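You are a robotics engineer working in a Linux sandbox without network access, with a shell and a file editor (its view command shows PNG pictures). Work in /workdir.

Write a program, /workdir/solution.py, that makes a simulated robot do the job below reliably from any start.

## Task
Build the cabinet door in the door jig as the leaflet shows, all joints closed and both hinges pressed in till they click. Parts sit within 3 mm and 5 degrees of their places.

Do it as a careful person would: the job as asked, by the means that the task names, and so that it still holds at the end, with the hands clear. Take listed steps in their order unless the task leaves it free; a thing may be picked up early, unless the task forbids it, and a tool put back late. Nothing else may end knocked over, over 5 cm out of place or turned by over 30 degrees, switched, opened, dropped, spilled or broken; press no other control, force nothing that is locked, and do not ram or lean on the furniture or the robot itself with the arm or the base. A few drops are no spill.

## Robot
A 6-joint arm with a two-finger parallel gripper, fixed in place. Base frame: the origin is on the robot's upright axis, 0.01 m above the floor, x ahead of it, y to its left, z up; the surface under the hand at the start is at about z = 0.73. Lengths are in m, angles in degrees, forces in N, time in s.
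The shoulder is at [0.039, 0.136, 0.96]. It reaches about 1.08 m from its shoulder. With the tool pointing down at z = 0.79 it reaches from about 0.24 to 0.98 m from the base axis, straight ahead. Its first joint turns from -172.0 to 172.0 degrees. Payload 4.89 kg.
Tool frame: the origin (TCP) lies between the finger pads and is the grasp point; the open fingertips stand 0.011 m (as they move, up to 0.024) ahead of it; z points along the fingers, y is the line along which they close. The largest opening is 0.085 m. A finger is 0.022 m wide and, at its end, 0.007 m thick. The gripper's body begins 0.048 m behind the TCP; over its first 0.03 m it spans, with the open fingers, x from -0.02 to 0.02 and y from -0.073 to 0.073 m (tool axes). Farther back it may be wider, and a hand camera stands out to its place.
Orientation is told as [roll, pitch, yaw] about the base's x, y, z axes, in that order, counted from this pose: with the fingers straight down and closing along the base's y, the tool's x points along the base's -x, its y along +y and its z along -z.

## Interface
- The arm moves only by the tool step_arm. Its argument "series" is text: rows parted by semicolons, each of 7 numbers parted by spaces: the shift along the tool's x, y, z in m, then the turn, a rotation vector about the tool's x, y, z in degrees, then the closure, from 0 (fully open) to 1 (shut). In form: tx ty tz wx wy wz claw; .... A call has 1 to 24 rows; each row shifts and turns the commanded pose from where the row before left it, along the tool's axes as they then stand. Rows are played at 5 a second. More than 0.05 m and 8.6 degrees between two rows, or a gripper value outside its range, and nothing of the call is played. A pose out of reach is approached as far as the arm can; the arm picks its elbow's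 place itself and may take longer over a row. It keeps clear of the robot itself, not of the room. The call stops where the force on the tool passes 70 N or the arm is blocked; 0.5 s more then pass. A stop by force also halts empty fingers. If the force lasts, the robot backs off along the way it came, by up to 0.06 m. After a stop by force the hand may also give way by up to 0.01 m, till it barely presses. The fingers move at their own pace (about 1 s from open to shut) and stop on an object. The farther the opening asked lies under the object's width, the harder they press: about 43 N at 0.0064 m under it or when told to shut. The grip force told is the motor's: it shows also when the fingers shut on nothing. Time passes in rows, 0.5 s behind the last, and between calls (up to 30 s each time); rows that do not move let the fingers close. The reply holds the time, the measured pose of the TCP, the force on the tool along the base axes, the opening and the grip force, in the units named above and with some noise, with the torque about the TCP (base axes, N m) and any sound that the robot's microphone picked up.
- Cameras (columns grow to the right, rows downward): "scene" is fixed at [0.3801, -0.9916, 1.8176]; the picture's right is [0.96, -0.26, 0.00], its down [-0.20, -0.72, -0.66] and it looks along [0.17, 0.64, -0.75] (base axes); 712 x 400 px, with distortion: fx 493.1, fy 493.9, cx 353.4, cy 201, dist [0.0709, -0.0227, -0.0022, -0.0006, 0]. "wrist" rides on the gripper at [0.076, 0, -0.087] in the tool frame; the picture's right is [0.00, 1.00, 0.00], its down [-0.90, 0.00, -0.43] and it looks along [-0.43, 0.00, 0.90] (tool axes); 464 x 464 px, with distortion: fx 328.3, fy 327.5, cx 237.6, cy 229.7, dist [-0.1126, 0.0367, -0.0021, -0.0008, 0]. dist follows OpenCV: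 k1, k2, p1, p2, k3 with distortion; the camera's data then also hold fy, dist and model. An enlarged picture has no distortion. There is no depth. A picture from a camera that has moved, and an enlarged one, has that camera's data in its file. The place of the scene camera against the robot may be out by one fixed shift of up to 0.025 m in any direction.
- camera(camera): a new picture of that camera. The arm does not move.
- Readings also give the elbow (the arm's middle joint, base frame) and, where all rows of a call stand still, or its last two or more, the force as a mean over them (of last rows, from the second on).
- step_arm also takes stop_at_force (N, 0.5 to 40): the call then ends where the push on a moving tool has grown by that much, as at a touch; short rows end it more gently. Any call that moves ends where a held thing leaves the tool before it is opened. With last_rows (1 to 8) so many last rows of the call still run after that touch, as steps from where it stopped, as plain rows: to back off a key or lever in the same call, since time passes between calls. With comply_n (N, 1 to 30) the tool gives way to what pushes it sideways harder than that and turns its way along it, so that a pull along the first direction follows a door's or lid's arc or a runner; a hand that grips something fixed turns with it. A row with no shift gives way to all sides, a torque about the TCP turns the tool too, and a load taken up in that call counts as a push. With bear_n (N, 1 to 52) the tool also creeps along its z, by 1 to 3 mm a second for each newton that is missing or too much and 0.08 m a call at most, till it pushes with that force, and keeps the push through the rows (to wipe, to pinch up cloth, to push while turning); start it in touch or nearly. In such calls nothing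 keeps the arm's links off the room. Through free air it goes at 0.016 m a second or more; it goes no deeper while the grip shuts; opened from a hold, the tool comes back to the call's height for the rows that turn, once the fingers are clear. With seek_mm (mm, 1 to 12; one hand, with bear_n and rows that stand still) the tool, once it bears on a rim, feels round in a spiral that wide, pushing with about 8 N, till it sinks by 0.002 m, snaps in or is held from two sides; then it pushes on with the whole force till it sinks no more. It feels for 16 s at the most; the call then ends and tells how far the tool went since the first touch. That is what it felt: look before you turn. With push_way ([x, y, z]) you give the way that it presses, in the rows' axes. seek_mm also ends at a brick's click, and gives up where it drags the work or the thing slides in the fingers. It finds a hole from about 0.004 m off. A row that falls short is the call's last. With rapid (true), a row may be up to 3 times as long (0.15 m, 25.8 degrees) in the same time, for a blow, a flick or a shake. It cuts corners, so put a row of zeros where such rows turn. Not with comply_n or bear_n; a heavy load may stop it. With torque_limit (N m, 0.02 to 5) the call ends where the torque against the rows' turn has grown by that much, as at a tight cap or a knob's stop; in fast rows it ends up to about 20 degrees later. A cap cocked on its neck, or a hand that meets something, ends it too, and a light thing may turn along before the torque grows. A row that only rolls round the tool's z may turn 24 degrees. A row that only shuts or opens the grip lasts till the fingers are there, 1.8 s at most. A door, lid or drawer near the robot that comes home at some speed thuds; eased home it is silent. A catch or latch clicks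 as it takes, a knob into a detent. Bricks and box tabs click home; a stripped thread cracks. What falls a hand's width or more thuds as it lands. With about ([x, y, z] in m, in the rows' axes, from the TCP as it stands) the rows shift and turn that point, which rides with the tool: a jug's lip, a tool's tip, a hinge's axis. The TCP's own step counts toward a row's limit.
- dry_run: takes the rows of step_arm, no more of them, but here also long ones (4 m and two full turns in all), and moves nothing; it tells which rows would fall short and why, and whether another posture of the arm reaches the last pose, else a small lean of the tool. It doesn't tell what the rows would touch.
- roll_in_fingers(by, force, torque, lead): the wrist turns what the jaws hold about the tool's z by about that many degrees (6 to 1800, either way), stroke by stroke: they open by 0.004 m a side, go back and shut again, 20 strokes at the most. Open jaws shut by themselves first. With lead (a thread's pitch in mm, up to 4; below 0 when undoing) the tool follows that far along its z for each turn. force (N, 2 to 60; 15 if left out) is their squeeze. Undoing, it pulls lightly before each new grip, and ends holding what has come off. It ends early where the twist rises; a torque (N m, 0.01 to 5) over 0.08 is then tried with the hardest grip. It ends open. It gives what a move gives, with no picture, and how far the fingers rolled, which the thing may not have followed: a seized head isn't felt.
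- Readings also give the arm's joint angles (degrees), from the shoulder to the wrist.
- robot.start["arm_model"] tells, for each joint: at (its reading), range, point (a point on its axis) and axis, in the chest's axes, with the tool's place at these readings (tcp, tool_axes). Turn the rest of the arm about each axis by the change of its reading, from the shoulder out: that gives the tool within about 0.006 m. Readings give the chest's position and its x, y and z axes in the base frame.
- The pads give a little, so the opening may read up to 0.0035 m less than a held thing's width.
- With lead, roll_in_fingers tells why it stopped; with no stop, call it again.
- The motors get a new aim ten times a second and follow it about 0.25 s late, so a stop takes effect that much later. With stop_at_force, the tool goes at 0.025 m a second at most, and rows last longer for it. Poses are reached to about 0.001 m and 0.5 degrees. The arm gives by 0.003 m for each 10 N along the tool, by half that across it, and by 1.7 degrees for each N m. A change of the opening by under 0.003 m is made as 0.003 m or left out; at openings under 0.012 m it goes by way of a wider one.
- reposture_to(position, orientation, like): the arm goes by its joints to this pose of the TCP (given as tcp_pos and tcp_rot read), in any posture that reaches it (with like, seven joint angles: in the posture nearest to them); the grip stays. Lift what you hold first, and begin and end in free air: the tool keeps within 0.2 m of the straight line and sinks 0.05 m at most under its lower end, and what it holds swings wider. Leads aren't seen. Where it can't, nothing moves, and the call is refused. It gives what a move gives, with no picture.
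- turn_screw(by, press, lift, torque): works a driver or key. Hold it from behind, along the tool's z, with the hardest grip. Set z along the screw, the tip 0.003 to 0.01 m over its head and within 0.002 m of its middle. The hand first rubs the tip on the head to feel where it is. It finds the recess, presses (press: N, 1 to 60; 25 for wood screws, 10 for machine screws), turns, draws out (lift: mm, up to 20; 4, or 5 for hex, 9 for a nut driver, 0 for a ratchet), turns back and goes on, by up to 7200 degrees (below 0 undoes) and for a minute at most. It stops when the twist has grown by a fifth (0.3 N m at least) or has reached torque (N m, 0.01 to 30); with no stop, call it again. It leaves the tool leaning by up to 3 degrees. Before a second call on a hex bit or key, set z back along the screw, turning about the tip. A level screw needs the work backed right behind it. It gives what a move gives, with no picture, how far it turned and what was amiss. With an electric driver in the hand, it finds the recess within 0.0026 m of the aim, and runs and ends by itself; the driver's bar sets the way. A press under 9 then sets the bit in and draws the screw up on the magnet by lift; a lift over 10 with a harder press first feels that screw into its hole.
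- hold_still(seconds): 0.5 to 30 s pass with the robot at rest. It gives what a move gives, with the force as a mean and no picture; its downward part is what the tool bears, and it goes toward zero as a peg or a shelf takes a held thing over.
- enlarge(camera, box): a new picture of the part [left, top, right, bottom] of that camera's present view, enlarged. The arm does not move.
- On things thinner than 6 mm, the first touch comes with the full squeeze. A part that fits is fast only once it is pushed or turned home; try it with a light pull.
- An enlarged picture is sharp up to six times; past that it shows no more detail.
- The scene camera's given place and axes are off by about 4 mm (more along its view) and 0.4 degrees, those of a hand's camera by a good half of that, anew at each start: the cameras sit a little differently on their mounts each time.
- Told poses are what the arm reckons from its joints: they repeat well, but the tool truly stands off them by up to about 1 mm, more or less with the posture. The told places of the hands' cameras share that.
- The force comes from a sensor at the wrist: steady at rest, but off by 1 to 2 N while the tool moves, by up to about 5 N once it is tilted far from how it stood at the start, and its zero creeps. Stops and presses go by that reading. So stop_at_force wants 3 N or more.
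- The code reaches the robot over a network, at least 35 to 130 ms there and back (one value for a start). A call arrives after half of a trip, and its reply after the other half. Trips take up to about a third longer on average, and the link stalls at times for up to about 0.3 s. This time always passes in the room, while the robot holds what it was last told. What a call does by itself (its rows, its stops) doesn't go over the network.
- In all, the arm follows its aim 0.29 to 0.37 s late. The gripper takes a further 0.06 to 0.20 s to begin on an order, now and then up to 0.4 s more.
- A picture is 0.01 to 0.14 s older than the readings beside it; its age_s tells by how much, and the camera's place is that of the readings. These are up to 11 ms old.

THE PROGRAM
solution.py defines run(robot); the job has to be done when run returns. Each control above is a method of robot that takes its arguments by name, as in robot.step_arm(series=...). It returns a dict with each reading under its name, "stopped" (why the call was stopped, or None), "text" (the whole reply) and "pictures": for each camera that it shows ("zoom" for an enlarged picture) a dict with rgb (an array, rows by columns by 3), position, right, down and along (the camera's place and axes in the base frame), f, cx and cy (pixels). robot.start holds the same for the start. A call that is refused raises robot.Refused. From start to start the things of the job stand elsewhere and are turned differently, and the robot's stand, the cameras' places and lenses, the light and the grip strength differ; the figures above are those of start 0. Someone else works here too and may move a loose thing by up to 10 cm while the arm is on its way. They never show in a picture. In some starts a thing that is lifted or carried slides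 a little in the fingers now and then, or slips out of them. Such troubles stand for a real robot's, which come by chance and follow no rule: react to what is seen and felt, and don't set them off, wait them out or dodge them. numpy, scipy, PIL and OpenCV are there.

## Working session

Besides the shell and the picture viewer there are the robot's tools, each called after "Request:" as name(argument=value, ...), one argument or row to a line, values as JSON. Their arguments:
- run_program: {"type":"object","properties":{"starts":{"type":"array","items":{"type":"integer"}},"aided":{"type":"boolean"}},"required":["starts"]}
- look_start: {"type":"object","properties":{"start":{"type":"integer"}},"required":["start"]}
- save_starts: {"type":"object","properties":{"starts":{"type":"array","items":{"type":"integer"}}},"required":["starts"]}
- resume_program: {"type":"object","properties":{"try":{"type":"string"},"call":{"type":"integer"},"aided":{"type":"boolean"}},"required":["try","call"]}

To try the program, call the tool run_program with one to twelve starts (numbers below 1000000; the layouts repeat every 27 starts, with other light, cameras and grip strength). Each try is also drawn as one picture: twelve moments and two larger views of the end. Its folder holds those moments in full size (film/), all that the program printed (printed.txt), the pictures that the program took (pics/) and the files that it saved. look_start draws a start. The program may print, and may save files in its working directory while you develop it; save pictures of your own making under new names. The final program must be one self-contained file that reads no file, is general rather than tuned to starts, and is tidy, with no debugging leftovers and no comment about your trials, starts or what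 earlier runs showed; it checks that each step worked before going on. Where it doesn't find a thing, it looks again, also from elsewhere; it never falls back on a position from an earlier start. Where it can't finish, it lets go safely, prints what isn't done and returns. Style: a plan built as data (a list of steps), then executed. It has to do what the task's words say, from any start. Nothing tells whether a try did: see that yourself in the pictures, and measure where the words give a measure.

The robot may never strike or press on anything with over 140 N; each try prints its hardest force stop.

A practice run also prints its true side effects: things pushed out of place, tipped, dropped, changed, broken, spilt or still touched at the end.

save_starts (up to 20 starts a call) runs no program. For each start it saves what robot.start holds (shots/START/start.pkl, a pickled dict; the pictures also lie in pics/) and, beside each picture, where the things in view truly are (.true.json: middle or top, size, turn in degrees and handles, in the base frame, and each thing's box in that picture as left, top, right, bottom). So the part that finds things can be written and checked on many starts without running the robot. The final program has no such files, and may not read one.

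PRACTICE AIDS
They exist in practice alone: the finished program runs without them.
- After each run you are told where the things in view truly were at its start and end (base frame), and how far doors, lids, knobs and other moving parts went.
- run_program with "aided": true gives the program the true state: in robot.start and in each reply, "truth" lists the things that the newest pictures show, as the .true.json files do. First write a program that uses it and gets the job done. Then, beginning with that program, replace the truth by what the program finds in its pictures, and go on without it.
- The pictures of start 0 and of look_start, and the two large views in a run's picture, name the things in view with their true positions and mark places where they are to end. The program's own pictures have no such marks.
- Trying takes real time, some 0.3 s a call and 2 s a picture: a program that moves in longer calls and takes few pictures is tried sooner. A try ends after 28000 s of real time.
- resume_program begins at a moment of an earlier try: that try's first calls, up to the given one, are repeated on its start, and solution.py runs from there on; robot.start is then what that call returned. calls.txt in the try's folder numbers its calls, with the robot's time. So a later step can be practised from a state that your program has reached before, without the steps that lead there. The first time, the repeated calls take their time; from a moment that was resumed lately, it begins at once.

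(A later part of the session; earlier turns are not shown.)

```bash
cd /workdir && cat src/k_build.py src/l_plan.py
```

```text
# ---------------------------------------------------------------- building

HOVER = 5
FAIR_COST = 6
LEANS = np.arange(-3.6, 3.7, 0.2)
DOOR = Shape("room for the door", PALE, [block(400, 40, (0, 250))], spacing=30)


class Builder(Worker):
    """Puts the parts into their seats."""

    def __init__(self, robot):
        super().__init__(robot)
        self.target = None

    def seated(self, name):
        return next((thing for thing in self.things if thing.seat is SEATS[name]), None)

    # ---- fetching

    def coast(self, seat, grip_tool, gap, room):
        """How far (mm) before the seat the hand has to stop with this grip, or None if that is too far."""
        place, way = self.jig.pose @ seat.pose, self.jig.pose[:3, :3] @ seat.way
        for left in (*np.arange(0, seat.coast, 4), seat.coast):
            last = moved(place, -way * left * MM) @ grip_tool
            beyond = moved(last, way * (4 if left < seat.coast else 0) * MM)
            if room.passes([beyond, last @ shift(z=-0.025), last @ shift(z=-0.05)], gap + 5 * MM, None, 1 * MM):
                return left
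        return None

    def into(self, seat, thing):
        """The goal_for of best_hold for a seat. Grips that keep the joint out of the camera's sight cost more."""
        place, way = self.jig.pose @ seat.pose, self.jig.pose[:3, :3] @ seat.way
        joint = apply(self.jig.pose, np.mean(list(seat.joints.values()), 0) * MM)
        room, known = self.room(without=[thing]), {}

        def judged(grip):
            hovers = [moved(place, -way * (seat.stroke + out) * MM) @ grip.tool for out in (HOVER, 25)]
            left = self.coast(seat, grip.tool, grip.width, room) if room.passes(hovers, grip.width, None, 2 * MM) else None
            if left is None:
                return None
            sight = unit(apply(inv(hovers[0] @ CAMERA), joint))[1]
            if seat.shape in (PLAIN_STILE, HINGE_STILE, HINGE):
                blind = grip.tool[:3, 0] @ grip.tool[:3, 3] > 0.01
            else:
                blind = ramp(sight, 0.3, 0.5) + ramp(-sight, 0.45, 0.6)
            return self.strain(hovers[0]) + 3 * blind + left / 100, place

        def goal_for(grip):
            if id(grip) not in known:
                known[id(grip)] = judged(grip)
            return known[id(grip)]

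        return goal_for

    def hold_aside(self, thing, limit):
        """A hold for laying the thing where it can be taken for its seat at a cost under the limit, or None."""
        goals = [self.into(seat, thing) for seat in SEATS.values() if seat.shape is thing.shape and not self.seated(seat.name)]
        places = []
        for place in self.free_places(thing):
            holds = [self.best_hold(thing, goal_for, place, limit=FAIR_COST) for goal_for in goals]
            places.append((np.mean([hold.cost if hold else 2 * FAIR_COST for hold in holds]), place))
        return self.best_hold(thing, self.onto(thing, sorted((pair for pair in places if pair[0] < limit), key=lambda pair: pair[0])))

    def move_aside(self, thing, limit=np.inf, waiting=()):
        """(part, hold) for laying the thing aside, or for first laying aside what hinders that; or None."""
        hindering = self.covering(thing.shape, thing.pose, but=thing)
        if not set(hindering) - set(waiting) and thing.shape in SMALL_PARTS and self.laid_aside.count(thing) < 4:
            if hold := self.hold_aside(thing, limit):
                return thing, hold
        gaps = {other: box_gap(boxes_of(thing), boxes_of(other)) for other in self.loose(*SMALL_PARTS) if other is not thing}
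        for other in hindering + [other for other in sorted(gaps, key=gaps.get) if gaps[other] < 0.02]:
            if other not in waiting and (move := self.move_aside(other, waiting=(thing, *waiting))):
                return move
        return None

    def door_gap(self, part):
        return box_gap(boxes_of(part), boxes((DOOR.solids, self.jig.pose)), 0.1)

    def cramped(self, part):
        """Whether the part lies where the door will stand, or so near it that the hand would not get at it."""
        gap = self.door_gap(part)
        return gap < 0 or gap < 0.1 and not self.best_hold(part, limit=3, extra=[Thing(DOOR, self.jig.pose)])

    def best_part(self, seat):
        """(part, hold) for the seat. Parts in the door's way go first, then stray slats, then the far ones."""
        def rank(choice):
            part, hold = choice
            urgency = 0 if part.shape is not SLAT else 20 * np.linalg.norm(part.middle[:2]) if part in self.racked() else 30
            return hold.cost - urgency - 40 * (self.door_gap(part) < 0)

        holds = [(part, self.best_hold(part, self.into(seat, part))) for part in self.loose(seat.shape)
                 if not self.covering(part.shape, part.pose, but=part)]
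        return min((choice for choice in holds if choice[1]), key=rank, default=(None, None))

    def next_move(self, seat):
        """(part, hold, the seat it goes to or None for aside) for the next thing to do toward filling the seat."""
        for other in sorted(self.loose(*SMALL_PARTS), key=lambda other: -other.middle[2]):
            if other.shape is not seat.shape and other not in self.racked() and self.cramped(other):
                if move := self.move_aside(other):
                    return *move, None
        part, hold = self.best_part(seat)
        cost = hold.cost if hold else np.inf
        for other in self.loose(seat.shape) if cost > FAIR_COST else ():
            if move := self.move_aside(other, cost - 1.5):
                return *move, None
        for target in [seat, *DETOURS.get(seat.shape, ())]:
            part, hold = (part, hold) if target is seat else self.best_part(target)
            if hold:
                return part, hold, target
        return self.lose(self.loose(seat.shape)[0], "cannot be gripped as it lies")

    def fetch(self, seat):
        """Take a part for the seat, after laying aside what is in the way or lies awkwardly."""
        if seat.shape is SLAT:
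            self.slide_rack()
        seen = []
        for _ in range(30):
            thing, hold, self.target = self.next_move(seat)
            if thing not in seen:
                self.refresh(thing)
                seen.append(thing)
                continue
            self.take(thing, hold)
            if self.target:
                return
            self.laid_aside.append(thing)
            self.put_down(hold.goal)
            seen.clear()
        raise Setback(f"no {seat.shape.name} came to lie handy")

    # ---- lining up

    def aim_for(self, seat):
        """Where the seat is now, by the parts that receive it."""
        frames = [self.seated(name).pose @ inv(SEATS[name].pose) for name in seat.joints]
        if len(frames) == 1:
            return frames[0] @ seat.pose
        drawn = np.array(list(seat.joints.values())) * MM
        errors = np.array([apply(inv(self.jig.pose) @ T, point) for T, point in zip(frames, drawn)]) - drawn
        slant = np.polyfit(drawn[:, 0], errors[:, 1], 1)[0]
        errors[:, 1] -= slant * (drawn[:, 0] - seat.pose[0, 3])
        return self.jig.pose @ shift(*(errors.min(0) + errors.max(0)) / 2) @ seat.pose @ turn(Z, np.degrees(slant))

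    def sight_door(self, views):
        """Fit the frame built so far, and set the fixed camera's view right against the hand camera's.

        Returns what turns true poses into those that the arm reckons in this posture.
        """
        built = [thing for thing in self.things if thing.seat and thing.shape not in (SLAT, HINGE)]
        leeway = {thing: spread((0.7, 0.45, 0.2), 0.12) for thing in built} | {self.jig: FIXED}

        def lean_by(degrees):
            for thing in self.things:
                if thing.seat and thing is not self.jig:
                    thing.pose = self.jig.pose @ turn(X, degrees) @ thing.seat.pose
            return sum(self.eye.support(thing, views, self.things) for thing in built if thing.shape is HINGE_STILE)

        lean_by(max(LEANS, key=lean_by) if self.seated("hinge stile") else 0)
        off = self.eye.fit(built, views, self.things, FINE, leeway, sway=spread(0.6, 0.1))
        camera, side = self.eye.camera(views[0]), views[-1]
        reckoned = camera @ inv(off[views[0].stand]) @ inv(camera)
        side.told = reckoned @ side.told @ off[SIDE_STAND]
        return reckoned

    def line_up(self, seat, nudge):
        """Bring the held part just before its seat, seeing it with the parts that receive it. Returns its goal."""
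        thing, arm = self.held, self.arm
        way = self.jig.pose[:3, :3] @ seat.way
        drawn = np.array(list(seat.joints.values())) * MM
        tips = apply(inv(seat.pose), drawn + seat.way * seat.stroke * MM)
        tolerance = (0.8 if seat.shape is SLAT else 0.45) * MM
        for attempt in range(5):
            joints = [apply(self.jig.pose, point + block(50, 24, 40).corners) for point in drawn]
            views = self.snap(*self.bands(), *joints) + [self.side_view(np.vstack([self.held_corners(), *joints]))]
            place = self.sight_door(views) @ self.aim_for(seat) @ nudge
            self.sight_held(views)
            hover = moved(place, -way * (seat.stroke + HOVER) * MM)
            miss = apply(hover, tips) - apply(thing.place(arm.at), tips)
            aside = np.linalg.norm(np.cross(miss, way), axis=1).max()
            if aside < tolerance * (1 + attempt / 3) and np.abs(miss @ way).max() < 1.5 * MM:
                break
            arm.settle(hover @ inv(thing.pose), apply(thing.pose, tips), way, 0.7 * tolerance)
            self.check_hold()
        return place

    # ---- joining

    def lower(self, seat, nudge):
        """Try to slide the held part down into its seat. True if it may be let go."""
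        thing, arm = self.held, self.arm
        place = self.line_up(seat, nudge)
        start, force, torque = arm.aim, arm.force, arm.torque
        coast = self.coast(seat, inv(thing.pose), self.grip.width, self.room())
        coast = seat.coast if coast is None else coast

        def left():
            return (thing.place(arm.at)[2, 3] - place[2, 3]) / MM

        length = left() - coast + (0 if coast else 4)
        entry = min(length, HOVER + 6)
        landing = 0 if coast else 8
        arm.feed(-Z, [(entry, 1.5), (length - entry - landing, 4), (landing, 1.5)], 4 if seat.coast else 8)
        arm.wait()
        self.check_hold()
        hangs_free = np.linalg.norm(arm.force - force) < 3 and np.linalg.norm(arm.torque - torque) < 0.2
        if left() < coast + 2 and (hangs_free or not coast):
            return True
        arm.go(start, 6 * MM, rest=2)
        return False

    def press(self, seat, nudge):
        """Try to push the held hinge into its bore till it clicks, following the door as it leans back."""
        thing, arm, way = self.held, self.arm, self.jig.pose[:3, 1]
        tip = shift(y=seat.stroke * MM)
        lead = nudge @ shift(z=0.4 * MM) @ tip @ turn(X, -3.5) @ inv(tip)
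        place = self.line_up(seat, lead)
        start, force, arm.heard = arm.aim, arm.force, ""

        def push():
            return (force - arm.force) @ way

        def advance(length):
            gone = ((arm.aim @ thing.pose)[:3, 3] - (start @ thing.pose)[:3, 3]) @ way + length * MM
            arm.go(moved(start @ thing.pose @ turn(X, -0.11 * push()), way * gone) @ inv(thing.pose), 2 * MM)

        arm.feed(way, [(42, 1.5)], 5)
        if (thing.place(arm.at)[:3, 3] - place[:3, 3]) @ way > 10 * MM:
            for _ in range(24):
                if "snap" in arm.heard or push() > 48 or arm.gap < 2 * MM:
                    break
                advance(3)
        for _ in range(20):
            if push() < 1.5:
                break
            advance(-np.clip(push() / 2, 2.5, 6))
        self.check_hold()
        if "snap" in arm.heard:
            upright = self.jig.pose @ seat.pose
            upright[2, 3] = (place @ inv(lead))[2, 3]
            arm.go(upright @ inv(thing.pose), 2 * MM, rest=2, stop_at_force=8)
            return True
        arm.go(start, 3 * MM, rest=2)
        return False

    def install(self, name):
        """Fetch a part for this seat, join it and see that it sits there."""
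        seat = SEATS[name]
        if not self.seated(name):
            if self.held and not self.target:
                self.put_down(self.taken_from)
            if not self.held:
                self.fetch(seat)
            thing, target, way = self.held, self.target, self.jig.pose[:3, :3] @ seat.way
            self.travel(moved(self.jig.pose @ target.pose, -way * (target.stroke + 25) * MM) @ inv(thing.pose))
            join = self.press if seat.shape is HINGE else self.lower
            if not any(join(target, nudge) for nudge in nudges(seat)):
                self.put_back()
                raise Setback(f"the {name} would not go in")
            self.let_go(5 * MM if abs(self.arm.at[2, 1]) > 0.7 else 12 * MM)
            thing.seat, thing.pose = seat, self.jig.pose @ seat.pose
        self.inspect(self.seated(name))

    def put_back(self):
        """Put the held part down where it came from; a slat is laid flat on free bench."""
        thing = self.held
        places = [self.taken_from]
        if thing.shape is SLAT:
            places = [place @ turn(X, roll) for place in self.free_places(thing) for roll in (0, 55, -55)]
            places = [laid(SLAT, place, self.level) for place in places]
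        room = self.room()
        self.put_down(next((place for place in places if self.way_in(room, place, self.grip)), self.taken_from))

    # ---- checking

    def door_views(self, thing):
        """Views of both cameras on a part of the door, with the frame round it."""
        views = self.look_at(thing, 1, max(0.22, 1.6 * thing.shape.radius), [-self.jig.pose[:3, 1]])
        joints = apply(self.jig.pose, np.array(list(thing.seat.joints.values())) * MM)
        return views + [self.side_view(np.vstack([thing.corners, joints]))]

    def inspect(self, thing):
        """See that the part sits in its seat. One that stands short of it counts as loose again."""
        seat, target, self.target = thing.seat, self.target or thing.seat, None
        views, scene = self.door_views(thing), [other for other in self.things if other is not thing]
        judge = self.eye.likeness if thing.shape is SLAT else self.eye.joint_support
        thing.seat = None
        reckoned = self.sight_door(views)

        def tried(place):
            trial = Thing(thing.shape, reckoned @ place)
            self.eye.fit([trial], views, scene, FINE, {trial: spread(1.5, 1)})
            return judge(trial, views, scene), trial.pose

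        home, way = self.aim_for(seat), self.jig.pose[:3, :3] @ seat.way
        at_home, _ = tried(home)
        elsewhere, place = max((tried(moved(self.aim_for(target), -short * MM * way)) for short in np.arange(0, target.stroke + 4, 4)),
                               key=lambda pair: pair[0])
        if max(at_home, elsewhere) < (0.25 if thing.shape is SLAT else 0.42):
            self.lose(thing, "is not in its seat")
        if at_home < elsewhere - 0.1:
            thing.pose = place
            raise Setback(f"the {seat.name} has to be set in anew")
        thing.seat = seat

    def true_up(self):
        """Stand the door upright between the fingers and press its joints closed."""
        arm, stile = self.arm, self.seated("hinge stile")
        stile.pose = self.jig.pose @ stile.seat.pose
        hold = self.best_hold(stile, lambda grip: (0, None) if abs(grip.tool[0, 3]) < MM else None)
        if hold is None:
            raise Setback("the hand cannot get at the top of the door")
        arm.opening = 0.055
        self.travel(hold.start)
        arm.go(stile.pose @ hold.grip.tool, 4 * MM, rest=1, stop_at_force=10)
        for opening in (0.04, 0.03, 0.025, 0):
            arm.set_opening(opening)
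        arm.feed(-Z, [(15, 1.5)], 20)
        arm.wait()
        arm.go(moved(arm.aim, 0.3 * MM * max(arm.force[2], 0) * Z), 2 * MM, rest=2)
        for opening in (0.022, 0.026, 0.04):
            arm.set_opening(opening)
        arm.go(hold.start, 0.01)

    def check_door(self):
        """See that the door stands upright with its joints closed; its top tells."""
        stile = self.seated("hinge stile")
        views = self.door_views(stile)
        reckoned = self.sight_door(views)
        seen = Thing(HINGE_STILE, reckoned @ stile.pose)
        self.eye.fit([seen], views, [other for other in self.things if other is not stile], COARSE[3:] + FINE, {seen: spread(3, 1)})
        off = mismatch(HINGE_STILE, seen.pose, reckoned @ self.jig.pose @ stile.seat.pose)
        if off > 2 * MM:
            self.true_up()
            raise Setback(f"the top of the door stood {off / MM:.1f} mm out and was trued up")

    # ---- setbacks

    def recover(self):
        """Get into a state from which a step can be tried again."""
        self.arm.wait(3)
        self.check_hold()
        if self.last_seen is None:
            return
        seat = self.target and SEATS[self.target.name]
        if seat and np.linalg.norm((self.last_seen - apply(self.jig.pose @ seat.pose, seat.shape.middle))[:2]) < 0.012:
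            fallen_in = Thing(seat.shape, self.jig.pose @ seat.pose)
            fallen_in.seat, self.last_seen = seat, None
            self.things.append(fallen_in)
        else:
            self.find_again()


def nudges(seat):
    """Small changes of the aim, in the part's frame, to try one after the other."""
    across = np.cross(seat.way, X)
    steps = [1.5 * across, -1.5 * across, 2 * X, -2 * X, 3 * across, -3 * across]
    if seat.shape is PLAIN_STILE:
        steps = [2 * X, -2 * X, 4 * X, -4 * X, *steps[:2]]
    turns = [turn(Z, 0.6), turn(Z, -0.6)] if seat.shape is HINGE_STILE else []
    return [np.eye(4), np.eye(4), *turns, *[shift(*step * MM) for step in steps]]


# ---------------------------------------------------------------- the plan

Step = namedtuple("Step", "title action arguments")
TRIES = 10
PLAN = [
    Step("find the jig and the parts", Builder.survey, ()),
    *[Step(f"fit the {name}", Builder.install, (name,)) for name in list(SEATS)[1:]],
    Step("check the door", Builder.check_door, ()),
    Step("take the hand away", Builder.stand_clear, ()),
]


def carry_out(builder, step):
    for attempt in range(TRIES):
        try:
            if attempt:
                builder.recover()
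            return step.action(builder, *step.arguments)
        except (Setback, builder.robot.Refused) as why:
            print(f"{step.title}: {why}")
    raise GiveUp("too many setbacks")


def run(robot):
    builder = Builder(robot)
    for index, step in enumerate(PLAN):
        try:
            carry_out(builder, step)
        except GiveUp as why:
            print(f"Stopped: {why}. Not done: " + "; ".join(left.title for left in PLAN[index:]))
            return
    print("The door is built.")
```

```bash
cd /workdir && cat src/a_math.py src/b_shapes.py src/c_parts.py
```

```text
"""Builds the cabinet door of the leaflet upright in the door jig.

Things are found by fitting their edges to pictures of the hand camera. The door's frame has its
origin on the jig's floor, X along the jig (to the right as seen from the hinge side), Y away from
the hinge side and Z up; each part's own frame lies as it does in the finished door.
"""
import functools
import itertools
from collections import namedtuple

import cv2
import numpy as np
from scipy.spatial import ConvexHull
from scipy.spatial.transform import Rotation

MM = 0.001
X, Y, Z = np.eye(3)


class Setback(Exception):
    """A step did not work out, but it may be tried again."""


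class GiveUp(Exception):
    """The job cannot be finished."""


# ---------------------------------------------------------------- poses

def pose(rotation=None, place=(0, 0, 0)):
    T = np.eye(4)
    if rotation is not None:
        T[:3, :3] = rotation
    T[:3, 3] = place
    return T


def shift(x=0.0, y=0.0, z=0.0):
    return pose(place=(x, y, z))


def turn(axis, degrees):
    return pose(cv2.Rodrigues(np.radians(degrees) * np.asarray(axis, float))[0])


def twist(six):
    """The pose for a shift and a rotation vector (radians)."""
    return pose(cv2.Rodrigues(np.array(six[3:], float))[0], six[:3])


def untwist(T):
    return np.r_[T[:3, 3], Rotation.from_matrix(T[:3, :3]).as_rotvec()]


def inv(T):
    return pose(T[:3, :3].T, -T[:3, :3].T @ T[:3, 3])


def apply(T, points):
    return np.asarray(points) @ T[:3, :3].T + T[:3, 3]


def moved(T, vector):
    """T shifted by a vector of the outer frame."""
    return pose(T[:3, :3], T[:3, 3] + vector)


def apart(A, B):
    """Distance (m) and angle (degrees) between two poses."""
    cosine = (np.trace(A[:3, :3].T @ B[:3, :3]) - 1) / 2
    return np.linalg.norm(A[:3, 3] - B[:3, 3]), np.degrees(np.arccos(np.clip(cosine, -1, 1)))


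def between(A, B, share):
    return A @ twist(share * untwist(inv(A) @ B))


def line(A, B, step, step_degrees=7.0):
    """Poses from A (left out) to B, at most a step apart."""
    distance, angle = apart(A, B)
    count = max(1, int(np.ceil(max(distance / step, angle / step_degrees) - 1e-6)))
    return [between(A, B, (i + 1) / count) for i in range(count)]


def unit(vector):
    return vector / np.linalg.norm(vector, axis=-1, keepdims=True)


def evenly(items, count):
    return items[np.linspace(0, len(items) - 1, count).astype(int)]


def heading(vector):
    return np.degrees(np.arctan2(vector[1], vector[0]))


def tool_down(yaw=0.0, pitch=0.0):
    """The tool pointing down, pitched toward its camera's side and then yawed."""
    return turn(Z, yaw) @ turn(Y, pitch + 180)


# ---------------------------------------------------------------- shapes

class Solid:
    """A convex piece, given by its corners in mm."""

    def __init__(self, corners):
        self.corners = np.asarray(corners, float) * MM
        self.hull = ConvexHull(self.corners)
        self.planes = np.unique(self.hull.equations.round(7), axis=0)
        low, high = self.corners.min(0), self.corners.max(0)
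        self.middle, self.half = (low + high) / 2, (high - low) / 2

    def edges(self):
        """(end, end, normal, normal) of each edge."""
        hull = self.hull
        for i, neighbours in enumerate(hull.neighbors):
            for k, j in enumerate(neighbours):
                n1, n2 = hull.equations[i, :3], hull.equations[j, :3]
                if i < j and n1 @ n2 < 0.9999:
                    a, b = self.corners[np.delete(hull.simplices[i], k)]
                    yield a, b, n1, n2

    def holds(self, points):
        return (points @ self.planes[:, :3].T + self.planes[:, 3]).max(1) < 1e-6


def block(x, y, z):
    """A box over three ranges in mm; a single number is a width about zero."""
    spans = [(-s / 2, s / 2) if np.isscalar(s) else s for s in (x, y, z)]
    return Solid(list(itertools.product(*spans)))


def layers(*rectangles):
    """A solid through rectangles, each (x range, y range, z) as for block."""
    corners = []
    for x, y, z in rectangles:
        spans = [(-s / 2, s / 2) if np.isscalar(s) else s for s in (x, y)]
        corners += itertools.product(*spans, [z])
    return Solid(corners)


def ring(x, y, z, diameter, sides=24):
    """Points of a circle about an axis along Y."""
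    angles = np.arange(sides) * 2 * np.pi / sides
    return [(x + diameter / 2 * np.cos(a), y, z + diameter / 2 * np.sin(a)) for a in angles]


class Shape:
    """A rigid thing made of solids, with outlines (polygon, normal) drawn on its faces.

    It keeps points along all edges, each with the edge's direction and the normals of its two faces,
    and points spread over its skin. Twins are the half turns that leave it looking the same.
    """

    def __init__(self, name, colour, solids, outlines=(), twins=(), spacing=4.0):
        self.name, self.colour, self.solids = name, colour, solids
        self.twins = [np.eye(4)] + [turn(axis, 180) for axis in twins]
        self.corners = np.vstack([s.corners for s in solids])
        self.middle = (self.corners.min(0) + self.corners.max(0)) / 2
        self.radius = np.linalg.norm(self.corners - self.middle, axis=1).max()
        self.planes = np.vstack([s.planes for s in solids])
        self.first_planes = np.cumsum([0] + [len(s.planes) for s in solids[:-1]])
        edges, skin = [], []
        for solid in solids:
            others = [s for s in solids if s is not solid]
            edges.append(self._edge_points(solid, others, spacing))
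            skin.append(self._skin_points(solid, others, 2 * spacing))
        for polygon, normal in outlines:
            ends = np.asarray(polygon, float) * MM
            edges += [self._along(a, b, np.r_[normal, normal, np.zeros(6)], spacing)
                      for a, b in zip(ends, np.roll(ends, 1, 0))]
        self.points, self.tangents, *rest = np.hsplit(np.vstack(edges), 6)
        self.normals, self.across = np.array(rest[:2]), np.array(rest[2:])
        bend = (self.normals[0] * self.normals[1]).sum(1)
        self.sharp = (bend > 0.99999) | (bend < 0.9)
        self.lengthwise = np.abs(self.tangents[:, np.ptp(self.corners, axis=0).argmax()]) > 0.9
        self.skin, self.skin_normals = np.hsplit(np.vstack(skin), 2)

    def hides(self, eye, points):
        """Which points lie behind the shape, as seen from the eye."""
        at_eye = self.planes[:, :3] @ eye + self.planes[:, 3] + 0.15 * MM
        rate = (points - eye) @ self.planes[:, :3].T + 1e-12
        crossing = -at_eye / rate
        enter = np.maximum.reduceat(np.where(rate < 0, crossing, 0), self.first_planes, axis=1)
        leave = np.minimum.reduceat(np.where(rate > 0, crossing, 1), self.first_planes, axis=1)
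        return (np.maximum(enter, 0) < np.minimum(leave, 1)).any(1)

    @staticmethod
    def _along(a, b, extra, spacing):
        length = np.linalg.norm(b - a) / MM
        count = max(1, round(length / spacing), min(4, int(length - spacing + 2.6)))
        points = a + np.outer((np.arange(count) + 0.5) / count, b - a)
        return np.c_[points, np.tile(np.r_[unit(b - a), extra], (count, 1))]

    def _edge_points(self, solid, others, spacing):
        """The solid's edge points, less seams against others, each with the ways across its two faces."""
        rows = np.vstack([self._along(a, b, np.r_[n1, n2], spacing) for a, b, n1, n2 in solid.edges()])
        points, _, n1, n2 = np.hsplit(rows, 4)
        keep = np.ones(len(rows), bool)
        for own, other in ((n1, n2), (n2, n1)):
            inward = unit((own * other).sum(1, keepdims=True) * own - other)
            for neighbour in others:
                keep &= ~neighbour.holds(points - 0.2 * MM * inward - 0.02 * MM * own)
                keep &= ~neighbour.holds(points + 0.2 * MM * inward + 0.02 * MM * own)
            room = -(points @ solid.planes[:, :3].T + solid.planes[:, 3])
            rate = inward @ solid.planes[:, :3].T
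            width = np.where(rate > 1e-4, room / np.maximum(rate, 1e-4), 1).min(1, keepdims=True)
            rows = np.c_[rows, inward * width]
        return rows[keep]

    @staticmethod
    def _skin_points(solid, others, spacing):
        triangles = solid.corners[solid.hull.simplices]
        areas = np.linalg.norm(np.cross(triangles[:, 1] - triangles[:, 0], triangles[:, 2] - triangles[:, 0]), axis=1) / 2
        dice = np.random.default_rng(0)
        chosen = dice.choice(len(areas), int(areas.sum() / (spacing * MM) ** 2) + 1, p=areas / areas.sum())
        points = (dice.dirichlet([1.5] * 3, len(chosen))[..., None] * triangles[chosen]).sum(1)
        normals = solid.hull.equations[chosen, :3]
        keep = np.ones(len(points), bool)
        for neighbour in others:
            keep &= ~neighbour.holds(points + 0.1 * MM * normals)
        return np.c_[points, normals][keep]


# ---------------------------------------------------------------- the kit (mm)

PALE, YELLOW, GREEN, GREY = range(4)


def rectangle(x, y, z):
    return [(x[0], y[0], z), (x[1], y[0], z), (x[1], y[1], z), (x[0], y[1], z)]


def jig_shape():
    solids = [block(440, 90, (-12, 0))]
    for end in (1, -1):
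        foot, top = end * np.array([195.8, 213.8]), end * np.array([198.8, 210.8])
        solids.append(layers((foot, 55.8, 0), (foot, 55.8, 25), (top, 55.8, 28)))
        for side in (1, -1):
            run, foot, top = (end * 85, end * 195), side * np.array([9.9, 27.9]), side * np.array([12.9, 24.9])
            solids.append(layers((run, foot, 0), (run, foot, 25), (run, top, 28)))
    return Shape("door jig", YELLOW, solids, [(LABEL, Z)], spacing=6)


def stile_shape(name, groove_side, cups=()):
    """Two walls and, between them, the back, the groove's floor from mortise to mortise and the ends."""
    core = [(390, (-25, 1))] + [(np.multiply(x, end), z) for end in (1, -1)
                                for x, z in (((11.5, 153.5), (1, 16)), ((186.5, 195), (1, 25)))]
    solids = [block(390, (3.55, 9.5), 50), block(390, (-9.5, -3.55), 50)]
    solids += [block(x, 7.1, np.multiply(z, groove_side)) for x, z in core]
    outlines = []
    for x in cups:
        outlines += [(ring(x, -9.5, 2.5, 35.4), -Y)] + [(ring(x + d, -9.5, -3.5, 8.8, 10), -Y) for d in (-24, 24)]
    return Shape(name, PALE, solids, outlines, [] if cups else [Z])


def rail_shape(name, width, grooves):
    tenon = width - 18
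    core = (-width / 2 if grooves == 1 else -tenon / 2, tenon / 2)
    solids = [block(width, (3.55, 9.5), 144), block(width, (-9.5, -3.55), 144), block(core, 19, 144),
              layers((tenon - 3, 3.6, -94), (tenon, 6.35, -91.5), (tenon, 6.35, 91.5), (tenon - 3, 3.6, 94))]
    return Shape(name, PALE, solids, twins=[X] if grooves == 1 else [X, Y, Z], spacing=3.5)


def hinge_shape():
    rim = ((12.9, 18.7), (29.6, 3), (30.9, 0.5), (30.9, -11), (29.9, -13), (27.9, -14))
    flange = [(side * x, y, z) for side in (1, -1) for y in (-1.7, 0) for x, z in rim]
    arm = [(side * x, y, z) for side in (1, -1) for y in (-62.6, -11.7)
           for x, z in ((7.5, 1.5), (8.75, 2.7), (8.75, 14.2), (7.5, 15.4))]
    cup = ring(0, 0, 0, 34.6) + ring(0, 8.8, 0, 34.6) + ring(0, 11.3, 0, 30.6)
    dowels = [ring(x, 0, -6, 7.6, 15) + ring(x, 8, -6, 7.6, 15) + ring(x, 10, -6, 5.2, 15) for x in (-24, 24)]
    solids = [Solid(corners) for corners in (arm, flange, cup, *dowels)] + [block(12.5, (-12.5, -1.7), (0.2, 11.2))]
    return Shape("cup hinge", GREY, solids, spacing=2.5)


CUPS = (-105, 105)
LABEL = rectangle((-65, 65), (-42, -26), 0)
JIG = jig_shape()
PLAIN_STILE = stile_shape("plain stile", 1)
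HINGE_STILE = stile_shape("hinge stile", -1, cups=CUPS)
END_RAIL = rail_shape("end rail", 50, grooves=1)
CENTER_RAIL = rail_shape("center rail", 40, grooves=2)
SLAT = Shape("slat", GREEN, [layers((136, 3, -19.75), (139, 6, -17.25), (139, 6, 17.25), (136, 3, 19.75))],
             twins=[X, Y, Z], spacing=3.5)
HINGE = hinge_shape()
RAIL_BLOCK = Shape("rail block", YELLOW, [block(90, 220, 32)], twins=[Z], spacing=6)
SLAT_BLOCK = Shape("slat block", YELLOW, [block(90, 300, 22)], twins=[Z], spacing=6)
RACK_SLOTS = [shift(0, (36 * i - 126) * MM, 18.75 * MM) for i in range(8)]
SLAT_ROW = Shape("row of slats", GREEN, [Solid(apply(slot, SLAT.corners) / MM) for slot in RACK_SLOTS],
                 twins=[Z], spacing=6)
LEAFLET = Shape("leaflet", GREY, [block(420, 326, 3)], spacing=12)


def laid(shape, rotation, lift=0.0):
    """The pose with this rotation in which the shape's lowest point is at the height lift."""
    return shift(z=lift - apply(rotation, shape.corners)[:, 2].min()) @ rotation


def on_face(normal):
    """A rotation that turns this outward normal down."""
    return pose(Rotation.align_vectors([-Z], [normal])[0].as_matrix())


@functools.lru_cache(maxsize=None)
def resting_poses(shape):
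    """The ways in which the shape can lie on a level top."""
    if shape is LEAFLET:
        return [laid(shape, turn(X, 54))]
    if shape is SLAT_ROW:
        return resting_poses(SLAT_BLOCK)
    if shape is HINGE:
        planes = ConvexHull(shape.corners).equations[:, :3]
        rough = [(0, -0.28, -0.96), Y, (0, -0.05, 1), (0.68, -0.1, 0.72), (-0.68, -0.1, 0.72)]
        faces = [planes[(planes @ normal).argmax()] for normal in rough]
    else:
        faces = {END_RAIL: [Y, X, -X], CENTER_RAIL: [Y, X], SLAT: [-Z, Y], PLAIN_STILE: [-Z, Y, Z],
                 HINGE_STILE: [Y, -Y, -Z, Z]}.get(shape, [-Z])
    return [laid(shape, on_face(normal)) for normal in faces]


@functools.lru_cache(maxsize=None)
def lying_poses(shape):
    """The resting poses, and those lying on other things or leaning on low ones."""
    poses = resting_poses(shape) + [shift(z=11 * MM) @ T for T in resting_poses(shape)]
    if shape is not HINGE:
        slopes = np.degrees(np.arcsin(np.array([16, 33, 52, 73]) * MM / (2 * shape.radius)))
        poses += [slanted(shape, 0, 0, lift) for lift in (19, 30, 39)] + [slanted(shape, 0, roll, 0) for roll in (18, 36, 60)]
        poses += [slanted(shape, slope, 0, 0) for slope in slopes] + [slanted(shape, 1.5 * slope, 0, 12) for slope in slopes[:2]]
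    return poses


def slanted(shape, slope, roll, lift):
    """A board lying on its face, rolled about its length, with one end raised and all lifted (mm)."""
    long, across = (Z, X) if shape in (END_RAIL, CENTER_RAIL) else (X, Z)
    return laid(shape, on_face(Y) @ turn(across, slope) @ turn(long, roll), lift * MM)


@functools.lru_cache(maxsize=None)
def fallen_poses(shape):
    """Further poses in which a part may come to rest after a fall."""
    if shape is HINGE:
        return [laid(shape, turn(axis, tilt) @ T, lift * MM) for T in resting_poses(shape)
                for axis, tilt, lift in [(X, 0, 20), (X, 0, 31), (X, 0, 39), *itertools.product((X, Y), (20, -20), [0])]]
    slopes = np.degrees(np.arcsin(np.array([0, 14, 28, 42, 60, 85, 110]) * MM / (2 * shape.radius)))
    rolls = range(-180, 180, 30) if shape is HINGE_STILE else range(-90, 90, 30 if shape is PLAIN_STILE else 18)
    return [slanted(shape, slope, roll, lift) for roll in rolls for lift, count in ((0, 7), (12, 3), (22, 2)) for slope in slopes[:count]]


KIT = {JIG: 1, PLAIN_STILE: 1, HINGE_STILE: 1, END_RAIL: 2, CENTER_RAIL: 1, HINGE: 2,
       SLAT: 8, SLAT_BLOCK: 1, RAIL_BLOCK: 1, LEAFLET: 1}

# A part goes into its seat along a way, over a stroke (mm) from its first touch at the joints (mm, by the
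# seats that receive it). The hand may let go of it where no more than the coast (mm) is left.
Seat = namedtuple("Seat", "name shape pose way stroke coast joints")


def seats():
    yield Seat("jig", JIG, np.eye(4), -Z, 0, 0, {})
    yield Seat("plain stile", PLAIN_STILE, shift(z=0.025), -Z, 28, 0, {"jig": (0, 0, 28)})
    for name, shape, x in (("center rail", CENTER_RAIL, 0), ("left rail", END_RAIL, -170), ("right rail", END_RAIL, 170)):
        yield Seat(name, shape, shift(x * MM, 0, 0.122) @ turn(Z, 180 * (x > 0)), -Z, 22, 0, {"plain stile": (x, 0, 50)})
    for bay, side in (("left", -1), ("right", 1)):
        joints = {f"{bay} rail": (side * 152, 0, 216), "center rail": (side * 13, 0, 216)}
        for i, foot in enumerate(41 + 39.5 * np.arange(4)):
            yield Seat(f"{bay} slat {i + 1}", SLAT, shift(side * 0.0825, 0, (foot + 19.75) * MM), -Z, 216 - foot, 182 - foot, joints)
    tenons = {"left rail": (-170, 0, 216), "center rail": (0, 0, 216), "right rail": (170, 0, 216)}
    yield Seat("hinge stile", HINGE_STILE, shift(z=0.219), -Z, 22, 17, tenons)
    for name, x in zip(("left hinge", "right hinge"), CUPS):
        yield Seat(name, HINGE, shift(x * MM, -0.0095, 0.2215), Y, 11.3, 0, {"hinge stile": (x, -9.5, 221.5)})


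SEATS = {seat.name: seat for seat in seats()}

# Where a stile that lies on the wrong side is set down to be gripped anew: leaning in the jig's mouth,
# or on the rails with its cups to the back.
DETOURS = {PLAIN_STILE: [SEATS["plain stile"]._replace(pose=shift(0, y * MM, z * MM) @ turn(X, -lean), stroke=11)
                         for lean, y, z in ((19, 7.0, 45.7), (23, 8.0, 44.9), (27, 8.9, 44.0))],
           HINGE_STILE: [SEATS["hinge stile"]._replace(pose=SEATS["hinge stile"].pose @ turn(Z, 180))]}
```

```bash
cd /workdir && cat src/d_arm.py src/e_eye.py
```

```text
# ---------------------------------------------------------------- the arm

OPEN = 0.0851
CAMERA = shift(0.0754, 0.0003, -0.0862) @ turn(Y, -25.5) @ turn(Z, 90)


def finger_reach(gap):
    """How far the fingertips stand ahead of the TCP at this opening."""
    return min(0.0243, np.sqrt(0.0571 ** 2 - (gap / 2 - 0.005) ** 2) - 0.032)


@functools.lru_cache(maxsize=None)
def hand_solids(gap_mm):
    """The hand in the tool frame: two pads, then the rest of the fingers, the body and the camera."""
    half, tip = gap_mm / 2, finger_reach(gap_mm * MM) / MM
    finger = [(22, (half, half + 7.5), (tip - 37.5, tip)),
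              (15, (half + 7, half + 13.5), (tip - 41, tip - 6)),
              (28, (half + 1, half + 18), (tip - 58, tip - 38)),
              (28, (half + 15, half + 32), (tip - 62, tip - 44)),
              (39, (half * 0.5, half * 0.55 + 51), (tip - 80, tip - 56))]
    solids = [block(x, np.sort(np.multiply(y, side)), z) for x, y, z in finger for side in (1, -1)]
    return solids + [block(39, 130 + gap_mm * 0.2, (-95, -48)), block(75, 75, (-196, -99)),
                     block((-53, -30), 36, (-123, -83)), block((38, 72), 10, (-127, -102)),
                     block((66, 98), 25, (-115, -82))]


class Kinematics:
    """Joint angles (degrees) against tool poses, elbow up and wrist not flipped."""

    def __init__(self, start):
        model = start["arm_model"]
        point, axis = np.array(model["point"]), np.array(model["axis"])
        sideways = axis[1]

        def length(a, b):
            return np.linalg.norm(np.cross(point[b] - point[a], sideways))

        self.shoulder = point[0] + start["chest position"]
        self.upper, self.fore = length(1, 3), length(3, 4)
        self.wrist = (point[5] - point[6]) @ axis[5]
        self.offset = (point[6] - point[0]) @ sideways
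        self.hand = (model["tcp"] - point[5]) @ axis[6]
        self.low, self.high = np.delete(np.array(model["range"]), 2, 0).T + [[4], [-4]]
        self.low[2], self.high[2] = 14, 150
        self.low[3] = 15
        self.low[5], self.high[5] = self.low[5] - 2, self.high[5] + 2
        self.low[4], self.high[4] = 22, 158

    def angles(self, T, slack=0):
        """The joint angles for a tool pose, or None where it is out of easy reach."""
        w = T[:3, 3] - self.hand * T[:3, 2] - self.shoulder
        span = np.hypot(w[0], w[1])
        if span < 0.22:
            return None
        base = heading(w) - np.degrees(np.arcsin(self.offset / span))
        M = turn(Z, -base)[:3, :3] @ T[:3, :3] * [-1, 1, -1]
        lean, swing, roll = np.arctan2(M[0, 2], M[2, 2]), -np.arcsin(np.clip(M[1, 2], -1, 1)), np.arctan2(M[1, 0], M[1, 1])
        out = np.sqrt(span ** 2 - self.offset ** 2) - self.wrist * np.cos(lean)
        up = w[2] + self.wrist * np.sin(lean)
        cosine = (out ** 2 + up ** 2 - self.upper ** 2 - self.fore ** 2) / (2 * self.upper * self.fore)
        if abs(cosine) > 1:
            return None
        elbow = np.arccos(cosine)
        lift = np.arctan2(out, up) - np.arctan2(self.fore * np.sin(elbow), self.upper + self.fore * cosine)
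        q = np.r_[base, np.degrees([lift, elbow, lift + elbow - lean, np.pi / 2 - swing, -roll])]
        return q if np.all(q >= self.low - slack) and np.all(q <= self.high + slack) else None

    def frames(self, q):
        """The frames of the shoulder, the elbow, the first and the last wrist joint, and the tool."""
        shoulder = moved(turn(Z, q[0]) @ turn(Y, q[1]), self.shoulder)
        elbow = shoulder @ shift(z=self.upper) @ turn(Y, q[2])
        first = elbow @ shift(z=self.fore) @ turn(Y, -q[3])
        last = first @ shift(self.wrist, self.offset) @ turn(X, 90 - q[4])
        return shoulder, elbow, first, last, last @ shift(z=-self.hand) @ tool_down(-q[5])

    def tool(self, q):
        return self.frames(q)[-1]

    def balls(self, q):
        """Middles and radii of balls that cover the arm's links."""
        _, elbow, first, last, _ = self.frames(q)
        middles = [apply(elbow, [(0, y, 0) for y in (0, 0.07, 0.14)]),
                   apply(elbow, [(0, 0.007, z) for z in np.linspace(0.06, self.fore, 8)]),
                   apply(first, [(0, -0.015, 0), (0, 0.07, 0), (-0.015, self.offset, 0), (0.05, self.offset, 0)]),
                   apply(last, [(0, 0, 0.015), (0, 0, -0.04)])]
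        return np.vstack(middles), np.r_[[0.07] * 3, [0.052] * 14]


class Arm:
    """Plays tool poses as rows and keeps track of the commanded pose."""

    def __init__(self, robot):
        self.robot = robot
        self.kinematics = Kinematics(robot.start)
        self.reading = robot.start
        self.aim = self.at
        self.opening = self.gap
        self.heard = ""

    @property
    def at(self):
        rotation = Rotation.from_euler("xyz", self.reading["tcp_rot"], degrees=True).as_matrix()
        return pose(rotation * [-1, 1, -1], self.reading["tcp_pos"])

    @property
    def gap(self):
        return self.reading["finger_gap"]

    @property
    def force(self):
        return np.array(self.reading["ft_force"])

    @property
    def torque(self):
        return np.array(self.reading["wrist_torque"])

    @property
    def angles(self):
        return np.delete(self.reading["joint angles"], 2)

    def play(self, poses, rest=0, **options):
        """Go through the poses, one a row, then rest for some rows. True if nothing stopped the arm."""
        poses = list(poses) + [poses[-1]] * rest
        closure = np.clip(1 - self.opening / OPEN, 0, 1)
        for first in range(0, len(poses), 24):
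            rows, way = [], [self.aim]
            for T in poses[first:first + 24]:
                step = untwist(inv(way[-1]) @ T)
                move, spin = step[:3].round(4), np.degrees(step[3:]).round(1)
                rows.append(" ".join(f"{v:.4f}" for v in (*move, *spin, closure)))
                way.append(way[-1] @ twist(np.r_[move, np.radians(spin)]))
            self.reading = self.robot.step_arm(series="; ".join(rows), **options)
            self.heard += self.reading["text"]
            self.aim = way[-1]
            halted = bool(self.reading["stopped"]) or "out of reach" in self.reading["text"]
            if halted:
                self.aim = self._nearest(way)
            distance, angle = apart(self.aim, self.at)
            slack = np.linalg.norm(self.force) / 10 + (0 if rest > 1 and first + 24 >= len(poses) else 0.5)
            if distance > (0.9 + 4 * slack) * MM or angle > 0.6 + 1.5 * slack:
                self.aim = self.at
            if halted:
                return False
        return True

    def _nearest(self, way):
        here = self.at
        fine = [way[0]] + [T for a, b in zip(way, way[1:]) for T in line(a, b, 0.3 * MM, 0.2)]
        return min(fine, key=lambda T: np.dot(apart(T, here), (1, MM)))

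    def go(self, T, step=0.04, rest=0, **options):
        return self.play(line(self.aim, T, step), rest, **options)

    def feed(self, way, legs, force):
        """Go along a way by legs of (length, step) in mm. False if the push grew by the force before the end."""
        counts = [(length, round(length / step)) for length, step in legs]
        gone = np.cumsum([length / count for length, count in counts for _ in range(count)])
        return self.play([moved(self.aim, way * length * MM) for length in gone], stop_at_force=force)

    def wait(self, rows=2):
        self.play([self.aim] * rows)

    def set_opening(self, gap):
        self.opening = gap
        self.wait(2)

    def settle(self, T, points, way, tolerance):
        """Bring these points of the tool frame where pose T puts them, most exactly across a way.

        The arm drops very small changes of its aim, so each try comes in from a step aside on all axes.
        """
        correction = np.zeros(6)
        for attempt in range(7):
            aim = T @ twist(correction)
            aside = moved(pose(turn(np.ones(3), 1.2)[:3, :3] @ aim[:3, :3], aim[:3, 3]), np.array([-2.5, 2.5, 3]) * MM)
            self.play(line(self.aim, aside, 0.02) + [aside, aim], rest=3)
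            miss = np.linalg.norm((apply(self.at, points) - apply(T, points)) * (1 - 0.7 * np.abs(way)), axis=1).max()
            if miss < tolerance * (1 + attempt / 5):
                return
            correction += 0.5 * untwist(inv(self.at) @ T)


# ---------------------------------------------------------------- seeing

class Thing:
    """A shape at a pose: in the base frame, or in the tool frame while it is held."""

    def __init__(self, shape, place, held=False):
        self.shape, self.pose, self.held = shape, place, held
        self.seat = None

    @property
    def middle(self):
        return apply(self.pose, self.shape.middle)

    @property
    def corners(self):
        return apply(self.pose, self.shape.corners)

    def place(self, tool):
        """Its pose in the base frame while the tool has this pose."""
        return tool @ self.pose if self.held else self.pose


def sample(image, pixels):
    """The image at these (column, row) places; they come as a table of two dimensions."""
    return cv2.remap(image, pixels.astype(np.float32), None, cv2.INTER_LINEAR, borderMode=cv2.BORDER_REPLICATE)


def ramp(values, start, end):
    return np.clip((values - start) / (end - start), 0, 1)


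def spread(millimetres, degrees):
    """Six standard deviations of a pose; each argument is one number or one for each axis."""
    return np.r_[np.broadcast_to(millimetres, 3) * MM, np.radians(np.broadcast_to(degrees, 3))]


def camera_pose(picture):
    axes = np.c_[picture["right"], picture["down"], picture["along"]]
    return pose(Rotation.from_matrix(axes).as_matrix(), picture["position"])


class View:
    """An undistorted picture. Views of one stand were taken by one camera without moving."""

    def __init__(self, picture, stand, told, tool):
        self.rgb, self.f, self.stand = picture["rgb"], picture["f"], stand
        self.centre = np.array([picture["cx"], picture["cy"]]) - 0.5
        self.told, self.tool = told, tool
        self.clear = self.tones = self.colours = None

    def beside(self, bodies):
        """How far each pixel lies from these convex bodies, given by corners in the camera's frame."""
        free = np.ones(self.rgb.shape[:2], np.uint8)
        for corners in bodies:
            pixels = self.project(np.maximum(corners, [-np.inf, -np.inf, 0.01]))
            cv2.fillConvexPoly(free, cv2.convexHull(pixels.astype(np.int32)), 0)
        return cv2.distanceTransform(free, cv2.DIST_L2, 3)

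    def mask(self, covered, margin):
        """Leave out these pixels, a margin about them and the picture's border."""
        self.clear = np.pad(cv2.distanceTransform(np.uint8(~covered), cv2.DIST_L2, 3)[3:-3, 3:-3] > margin, 3)

    def develop(self, bench):
        """Work out tones for edges and the share of each colour, against the bench's colour."""
        rgb = self.rgb.astype(np.float32)
        red, green, blue = cv2.split(np.log((cv2.GaussianBlur(rgb, (0, 0), 0.9) + 8) / np.float32(bench + 8)))
        light = cv2.GaussianBlur(rgb.mean(2), (0, 0), 0.6) / np.float32(bench.mean())
        cool, leafy = blue - red, green - (red + blue) / 2
        lit = ramp(light, 0.1, 0.7)
        self.tones = cv2.merge([light, 1.5 * cool * lit, 3 * leafy * lit])
        plain = ramp(leafy, 0.04, 0.015)
        self.colours = cv2.merge([ramp(cool, 0.07, 0.13) * ramp(cool, 0.31, 0.25) * plain * lit,
                                  ramp(cool, 0.13, 0.08) * ramp(light, 0.98, 1.18) * plain,
                                  ramp(leafy, 0.03, 0.065) * ramp(light, 0.1, 0.3),
                                  ramp(cool, 0.18, 0.26) * plain * lit])
        self.clear[3:-3, 3:-3] |= cv2.dilate(self.colours[3:-3, 3:-3, GREEN], np.ones((25, 1), np.uint8)) > 0.8

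    def project(self, points):
        return self.f * points[..., :2] / np.maximum(points[..., 2:], 1e-3) + self.centre

    def shows(self, pixels):
        rows, columns = np.clip(pixels[:, ::-1].round(), 0, np.subtract(self.clear.shape, 1)).astype(int).T
        return self.clear[rows, columns]


class HandView(View):
    """A view of the hand camera, less the fingers."""

    def __init__(self, picture, stand, gap):
        told = camera_pose(picture)
        super().__init__(picture, stand, told, told @ inv(CAMERA))
        hand = [apply(inv(CAMERA), solid.corners) for solid in hand_solids(round(gap / MM))]
        dark = cv2.blur(self.rgb.max(2), (3, 3)) < 66
        self.mask((self.beside(hand[:8]) == 0) | (dark & (self.beside(hand[:11]) < self.f * 0.05)), 3 + self.f * 0.008)


class SideView(View):
    """A view of the fixed camera, less the arm and the hand."""

    def __init__(self, picture, stand, gap, camera, tool, balls):
        super().__init__(picture, stand, camera, tool)
        back, disc = inv(camera), np.array(ring(0, 0, 0, 2))[:, [0, 2, 1]]
        robot = [apply(back @ tool, solid.corners) for solid in hand_solids(round(gap / MM))]
        robot += [apply(back, middle) + radius * disc for middle, radius in zip(*balls)]
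        self.mask(self.beside(robot) == 0, 2 + self.f * 0.002)


class Eye:
    """Fits things to views. It also learns how the camera truly sits on its mount."""

    def __init__(self):
        self.mount = np.eye(4)

    def camera(self, view):
        return view.told @ self.mount if isinstance(view, HandView) else view.told

    def relative(self, view, thing):
        """The thing's pose in the camera's frame."""
        return inv(self.camera(view)) @ thing.place(view.tool)

    def unhidden(self, view, thing, points, scene):
        """Which of the thing's points are in the picture and behind nothing of the scene."""
        camera = self.camera(view)
        eye, points = camera[:3, 3], apply(thing.place(view.tool), points)
        local = apply(inv(camera), points)
        seen = view.shows(view.project(local)) & (local[:, 2] > 0.03)
        rays = unit(points - eye)
        for other in scene:
            T = other.place(view.tool)
            toward = apply(T, other.shape.middle) - eye
            near = seen & ((rays @ toward) ** 2 > toward @ toward - other.shape.radius ** 2)
            if near.any():
                back = inv(T)
                seen[near] = ~other.shape.hides(apply(back, eye), apply(back, points[near]))
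        return seen

    def visible_edges(self, view, thing, scene):
        """Indices of the edge points that the view shows, and which of them lie close beside another edge."""
        shape, T = thing.shape, self.relative(view, thing)
        rays = inv(T)[:3, 3] - shape.points
        facing = (shape.normals * rays).sum(2) > 0
        outline = facing[0] != facing[1]
        sideways = unit(np.cross(rays, shape.tangents))
        widths = np.abs((shape.across * sideways).sum(2)) * view.f / np.linalg.norm(rays, axis=1)
        crowded = (facing & (widths > 0.7) & (widths < 2.5)).any(0)
        level = np.abs((unit(rays) * shape.tangents).sum(1)) < 0.95
        chosen = np.flatnonzero((outline | (facing[0] & shape.sharp)) & level)
        chosen = chosen[self.unhidden(view, thing, shape.points[chosen], {thing, *scene})]
        return chosen, crowded[chosen]

    @staticmethod
    def match(view, shape, T, chosen, reach):
        """Search across the edges, reach metres to each side, for the picture's own edges.

        Returns the points in the camera's frame, the search directions, the offsets found and the
        reach in pixels, and the contrast found.
        """
        local = apply(T, shape.points[chosen])
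        pixels = view.project(local)
        along = unit(view.project(local + 1e-4 * shape.tangents[chosen] @ T[:3, :3].T) - pixels)
        normal = along[:, ::-1] * [1, -1]
        window = np.clip(reach * view.f / np.median(local[:, 2]), 1.5, 45)
        steps = np.arange(-int(window) - 3, int(window) + 4)
        lines = pixels[:, None] + steps[:, None] * normal[:, None]
        profile = sum(sample(view.tones, lines + side * along[:, None]) for side in (-1.3, 0, 1.3)) / 3
        slope = np.linalg.norm(profile[:, 2:] - profile[:, :-2], axis=2)
        before, here, after = slope[:, :-2], slope[:, 1:-1], slope[:, 2:]
        offsets = steps[2:-2] + np.clip((after - before) / np.maximum(2 * (2 * here - before - after), 1e-6), -0.5, 0.5)
        contrast = here / (profile[:, 2:-2, 0] + 0.25)
        merit = np.sqrt(np.minimum(contrast, 0.3)) * np.exp(-0.7 * (offsets / window) ** 2)
        halo = here < 0.35 * cv2.dilate(slope, np.ones((1, 7), np.uint8))[:, 1:-1]
        merit *= (here >= before) & (here > after) & ~halo & (np.abs(offsets) <= window)
        if shape.colour == GREEN:
            merit *= cv2.dilate(sample(view.colours, lines)[..., GREEN], np.ones((1, 5), np.uint8))[:, 2:-2] > 0.4
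        best = np.arange(len(merit)), merit.argmax(1)
        return local, normal, offsets[best], window, contrast[best] * (merit[best] > 0)

    def fit(self, things, views, scene, reaches, leeway=None, learn_mount=False, sway=spread(0.25, 0.04)):
        """Move the things till their edges lie on those in the views, searching by reaches (mm) in turn.

        Each thing may be off by its leeway and each stand of a camera by the sway (see spread).
        Returns how each stand is off, in its camera's frame.
        """
        leeway = leeway or {}
        stands = sorted({view.stand for view in views})
        deviations = np.r_[np.ravel([leeway.get(thing, spread(10, 6)) for thing in things]),
                           np.tile(sway, len(stands)),
                           spread((2.5, 2.5, 6), 0.3) if learn_mount else spread(1e-4, 1e-5)]
        gone = np.zeros((len(deviations) // 6, 6))
        for round_, reach in enumerate(reaches):
            if round_ % 3 == 0:
                pairs = [(i, view, *self.visible_edges(view, thing, [*scene, *things]))
                         for i, thing in enumerate(things) for view in views]
            matrix, pull = np.diag(deviations ** -2), -gone.ravel() / deviations ** 2
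            for i, view, chosen, crowded in pairs:
                if len(chosen) < 4:
                    continue
                thing, k = things[i], len(things) + stands.index(view.stand)
                T = self.relative(view, thing) if thing.held else twist(-gone[k]) @ self.relative(view, thing)
                local, normal, offsets, window, contrast = self.match(view, thing.shape, T, chosen, reach * MM)
                scale = view.f / local[:, 2]
                rate = np.c_[normal, -(normal * local[:, :2]).sum(1) / local[:, 2]] * scale[:, None]
                own = rate @ T[:3, :3]
                by_camera = -np.c_[rate, np.cross(local, rate)]
                jacobian = np.c_[own, np.cross(thing.shape.points[chosen], own), by_camera * (not thing.held), by_camera]
                weights = ramp(contrast, 0.015, 0.08) / (1 + (offsets / (0.4 * window)) ** 2) ** 1.5
                variance = 0.3 ** 2 + crowded + (0.15 * MM * scale) ** 2 + (0.1 * window) ** 2
                kind = thing.shape.lengthwise[chosen].astype(int)
                weights /= variance * np.maximum(np.bincount(kind, weights) / 30, 1)[kind]
                columns = (6 * np.array([i, k, len(gone) - 1])[:, None] + np.arange(6)).ravel()
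                matrix[np.ix_(columns, columns)] += jacobian.T @ (jacobian * weights[:, None])
                pull[columns] += jacobian.T @ (weights * offsets)
            change = np.linalg.solve(matrix, pull).reshape(-1, 6)
            gone += change
            for thing, step in zip(things, change):
                thing.pose = thing.pose @ twist(step)
            if learn_mount:
                self.mount = self.mount @ twist(change[-1])
        return {stand: twist(off) for stand, off in zip(stands, gone[len(things):])}

    def support(self, thing, views, scene):
        """From 0 to 1: how well the thing's lengthwise edges, and its others, lie on edges in the views."""
        hits, shown = np.zeros((2, len(thing.shape.points)))
        for view in views:
            chosen, _ = self.visible_edges(view, thing, scene)
            if len(chosen):
                *_, offsets, window, contrast = self.match(view, thing.shape, self.relative(view, thing), chosen, 0.9 * MM)
                hits[chosen] += ramp(contrast, 0.02, 0.07) * ramp(np.abs(offsets) / window, 1, 0.5)
                shown[chosen] += 1
        kinds = thing.shape.lengthwise, ~thing.shape.lengthwise
        return np.sqrt(np.prod([(hits[kind].sum() + 2) / (shown[kind].sum() + 5) for kind in kinds]))

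    def joint_support(self, thing, views, scene):
        """The support, counting both cameras alike."""
        return np.mean([self.support(thing, [view for view in views if isinstance(view, kind)], scene)
                        for kind in (HandView, SideView)])

    def likeness(self, thing, views, scene):
        """From 0 to 1: how well edges and colour in the views bear the thing out."""
        shape, shares = thing.shape, [np.zeros(2)]
        for view in views:
            T = self.relative(view, thing)
            points = shape.skin[(unit(inv(T)[:3, 3] - shape.skin) * shape.skin_normals).sum(1) > 0.45]
            points = points[self.unhidden(view, thing, points, {thing, *scene})]
            if len(points):
                shares.append(sample(view.colours, view.project(apply(T, points))[None])[0, :, shape.colour])
        enough = 0.3 if shape.colour == GREY else 0.6
        return self.support(thing, views, scene) * ramp(np.concatenate(shares).mean(), 0.05, enough)
```

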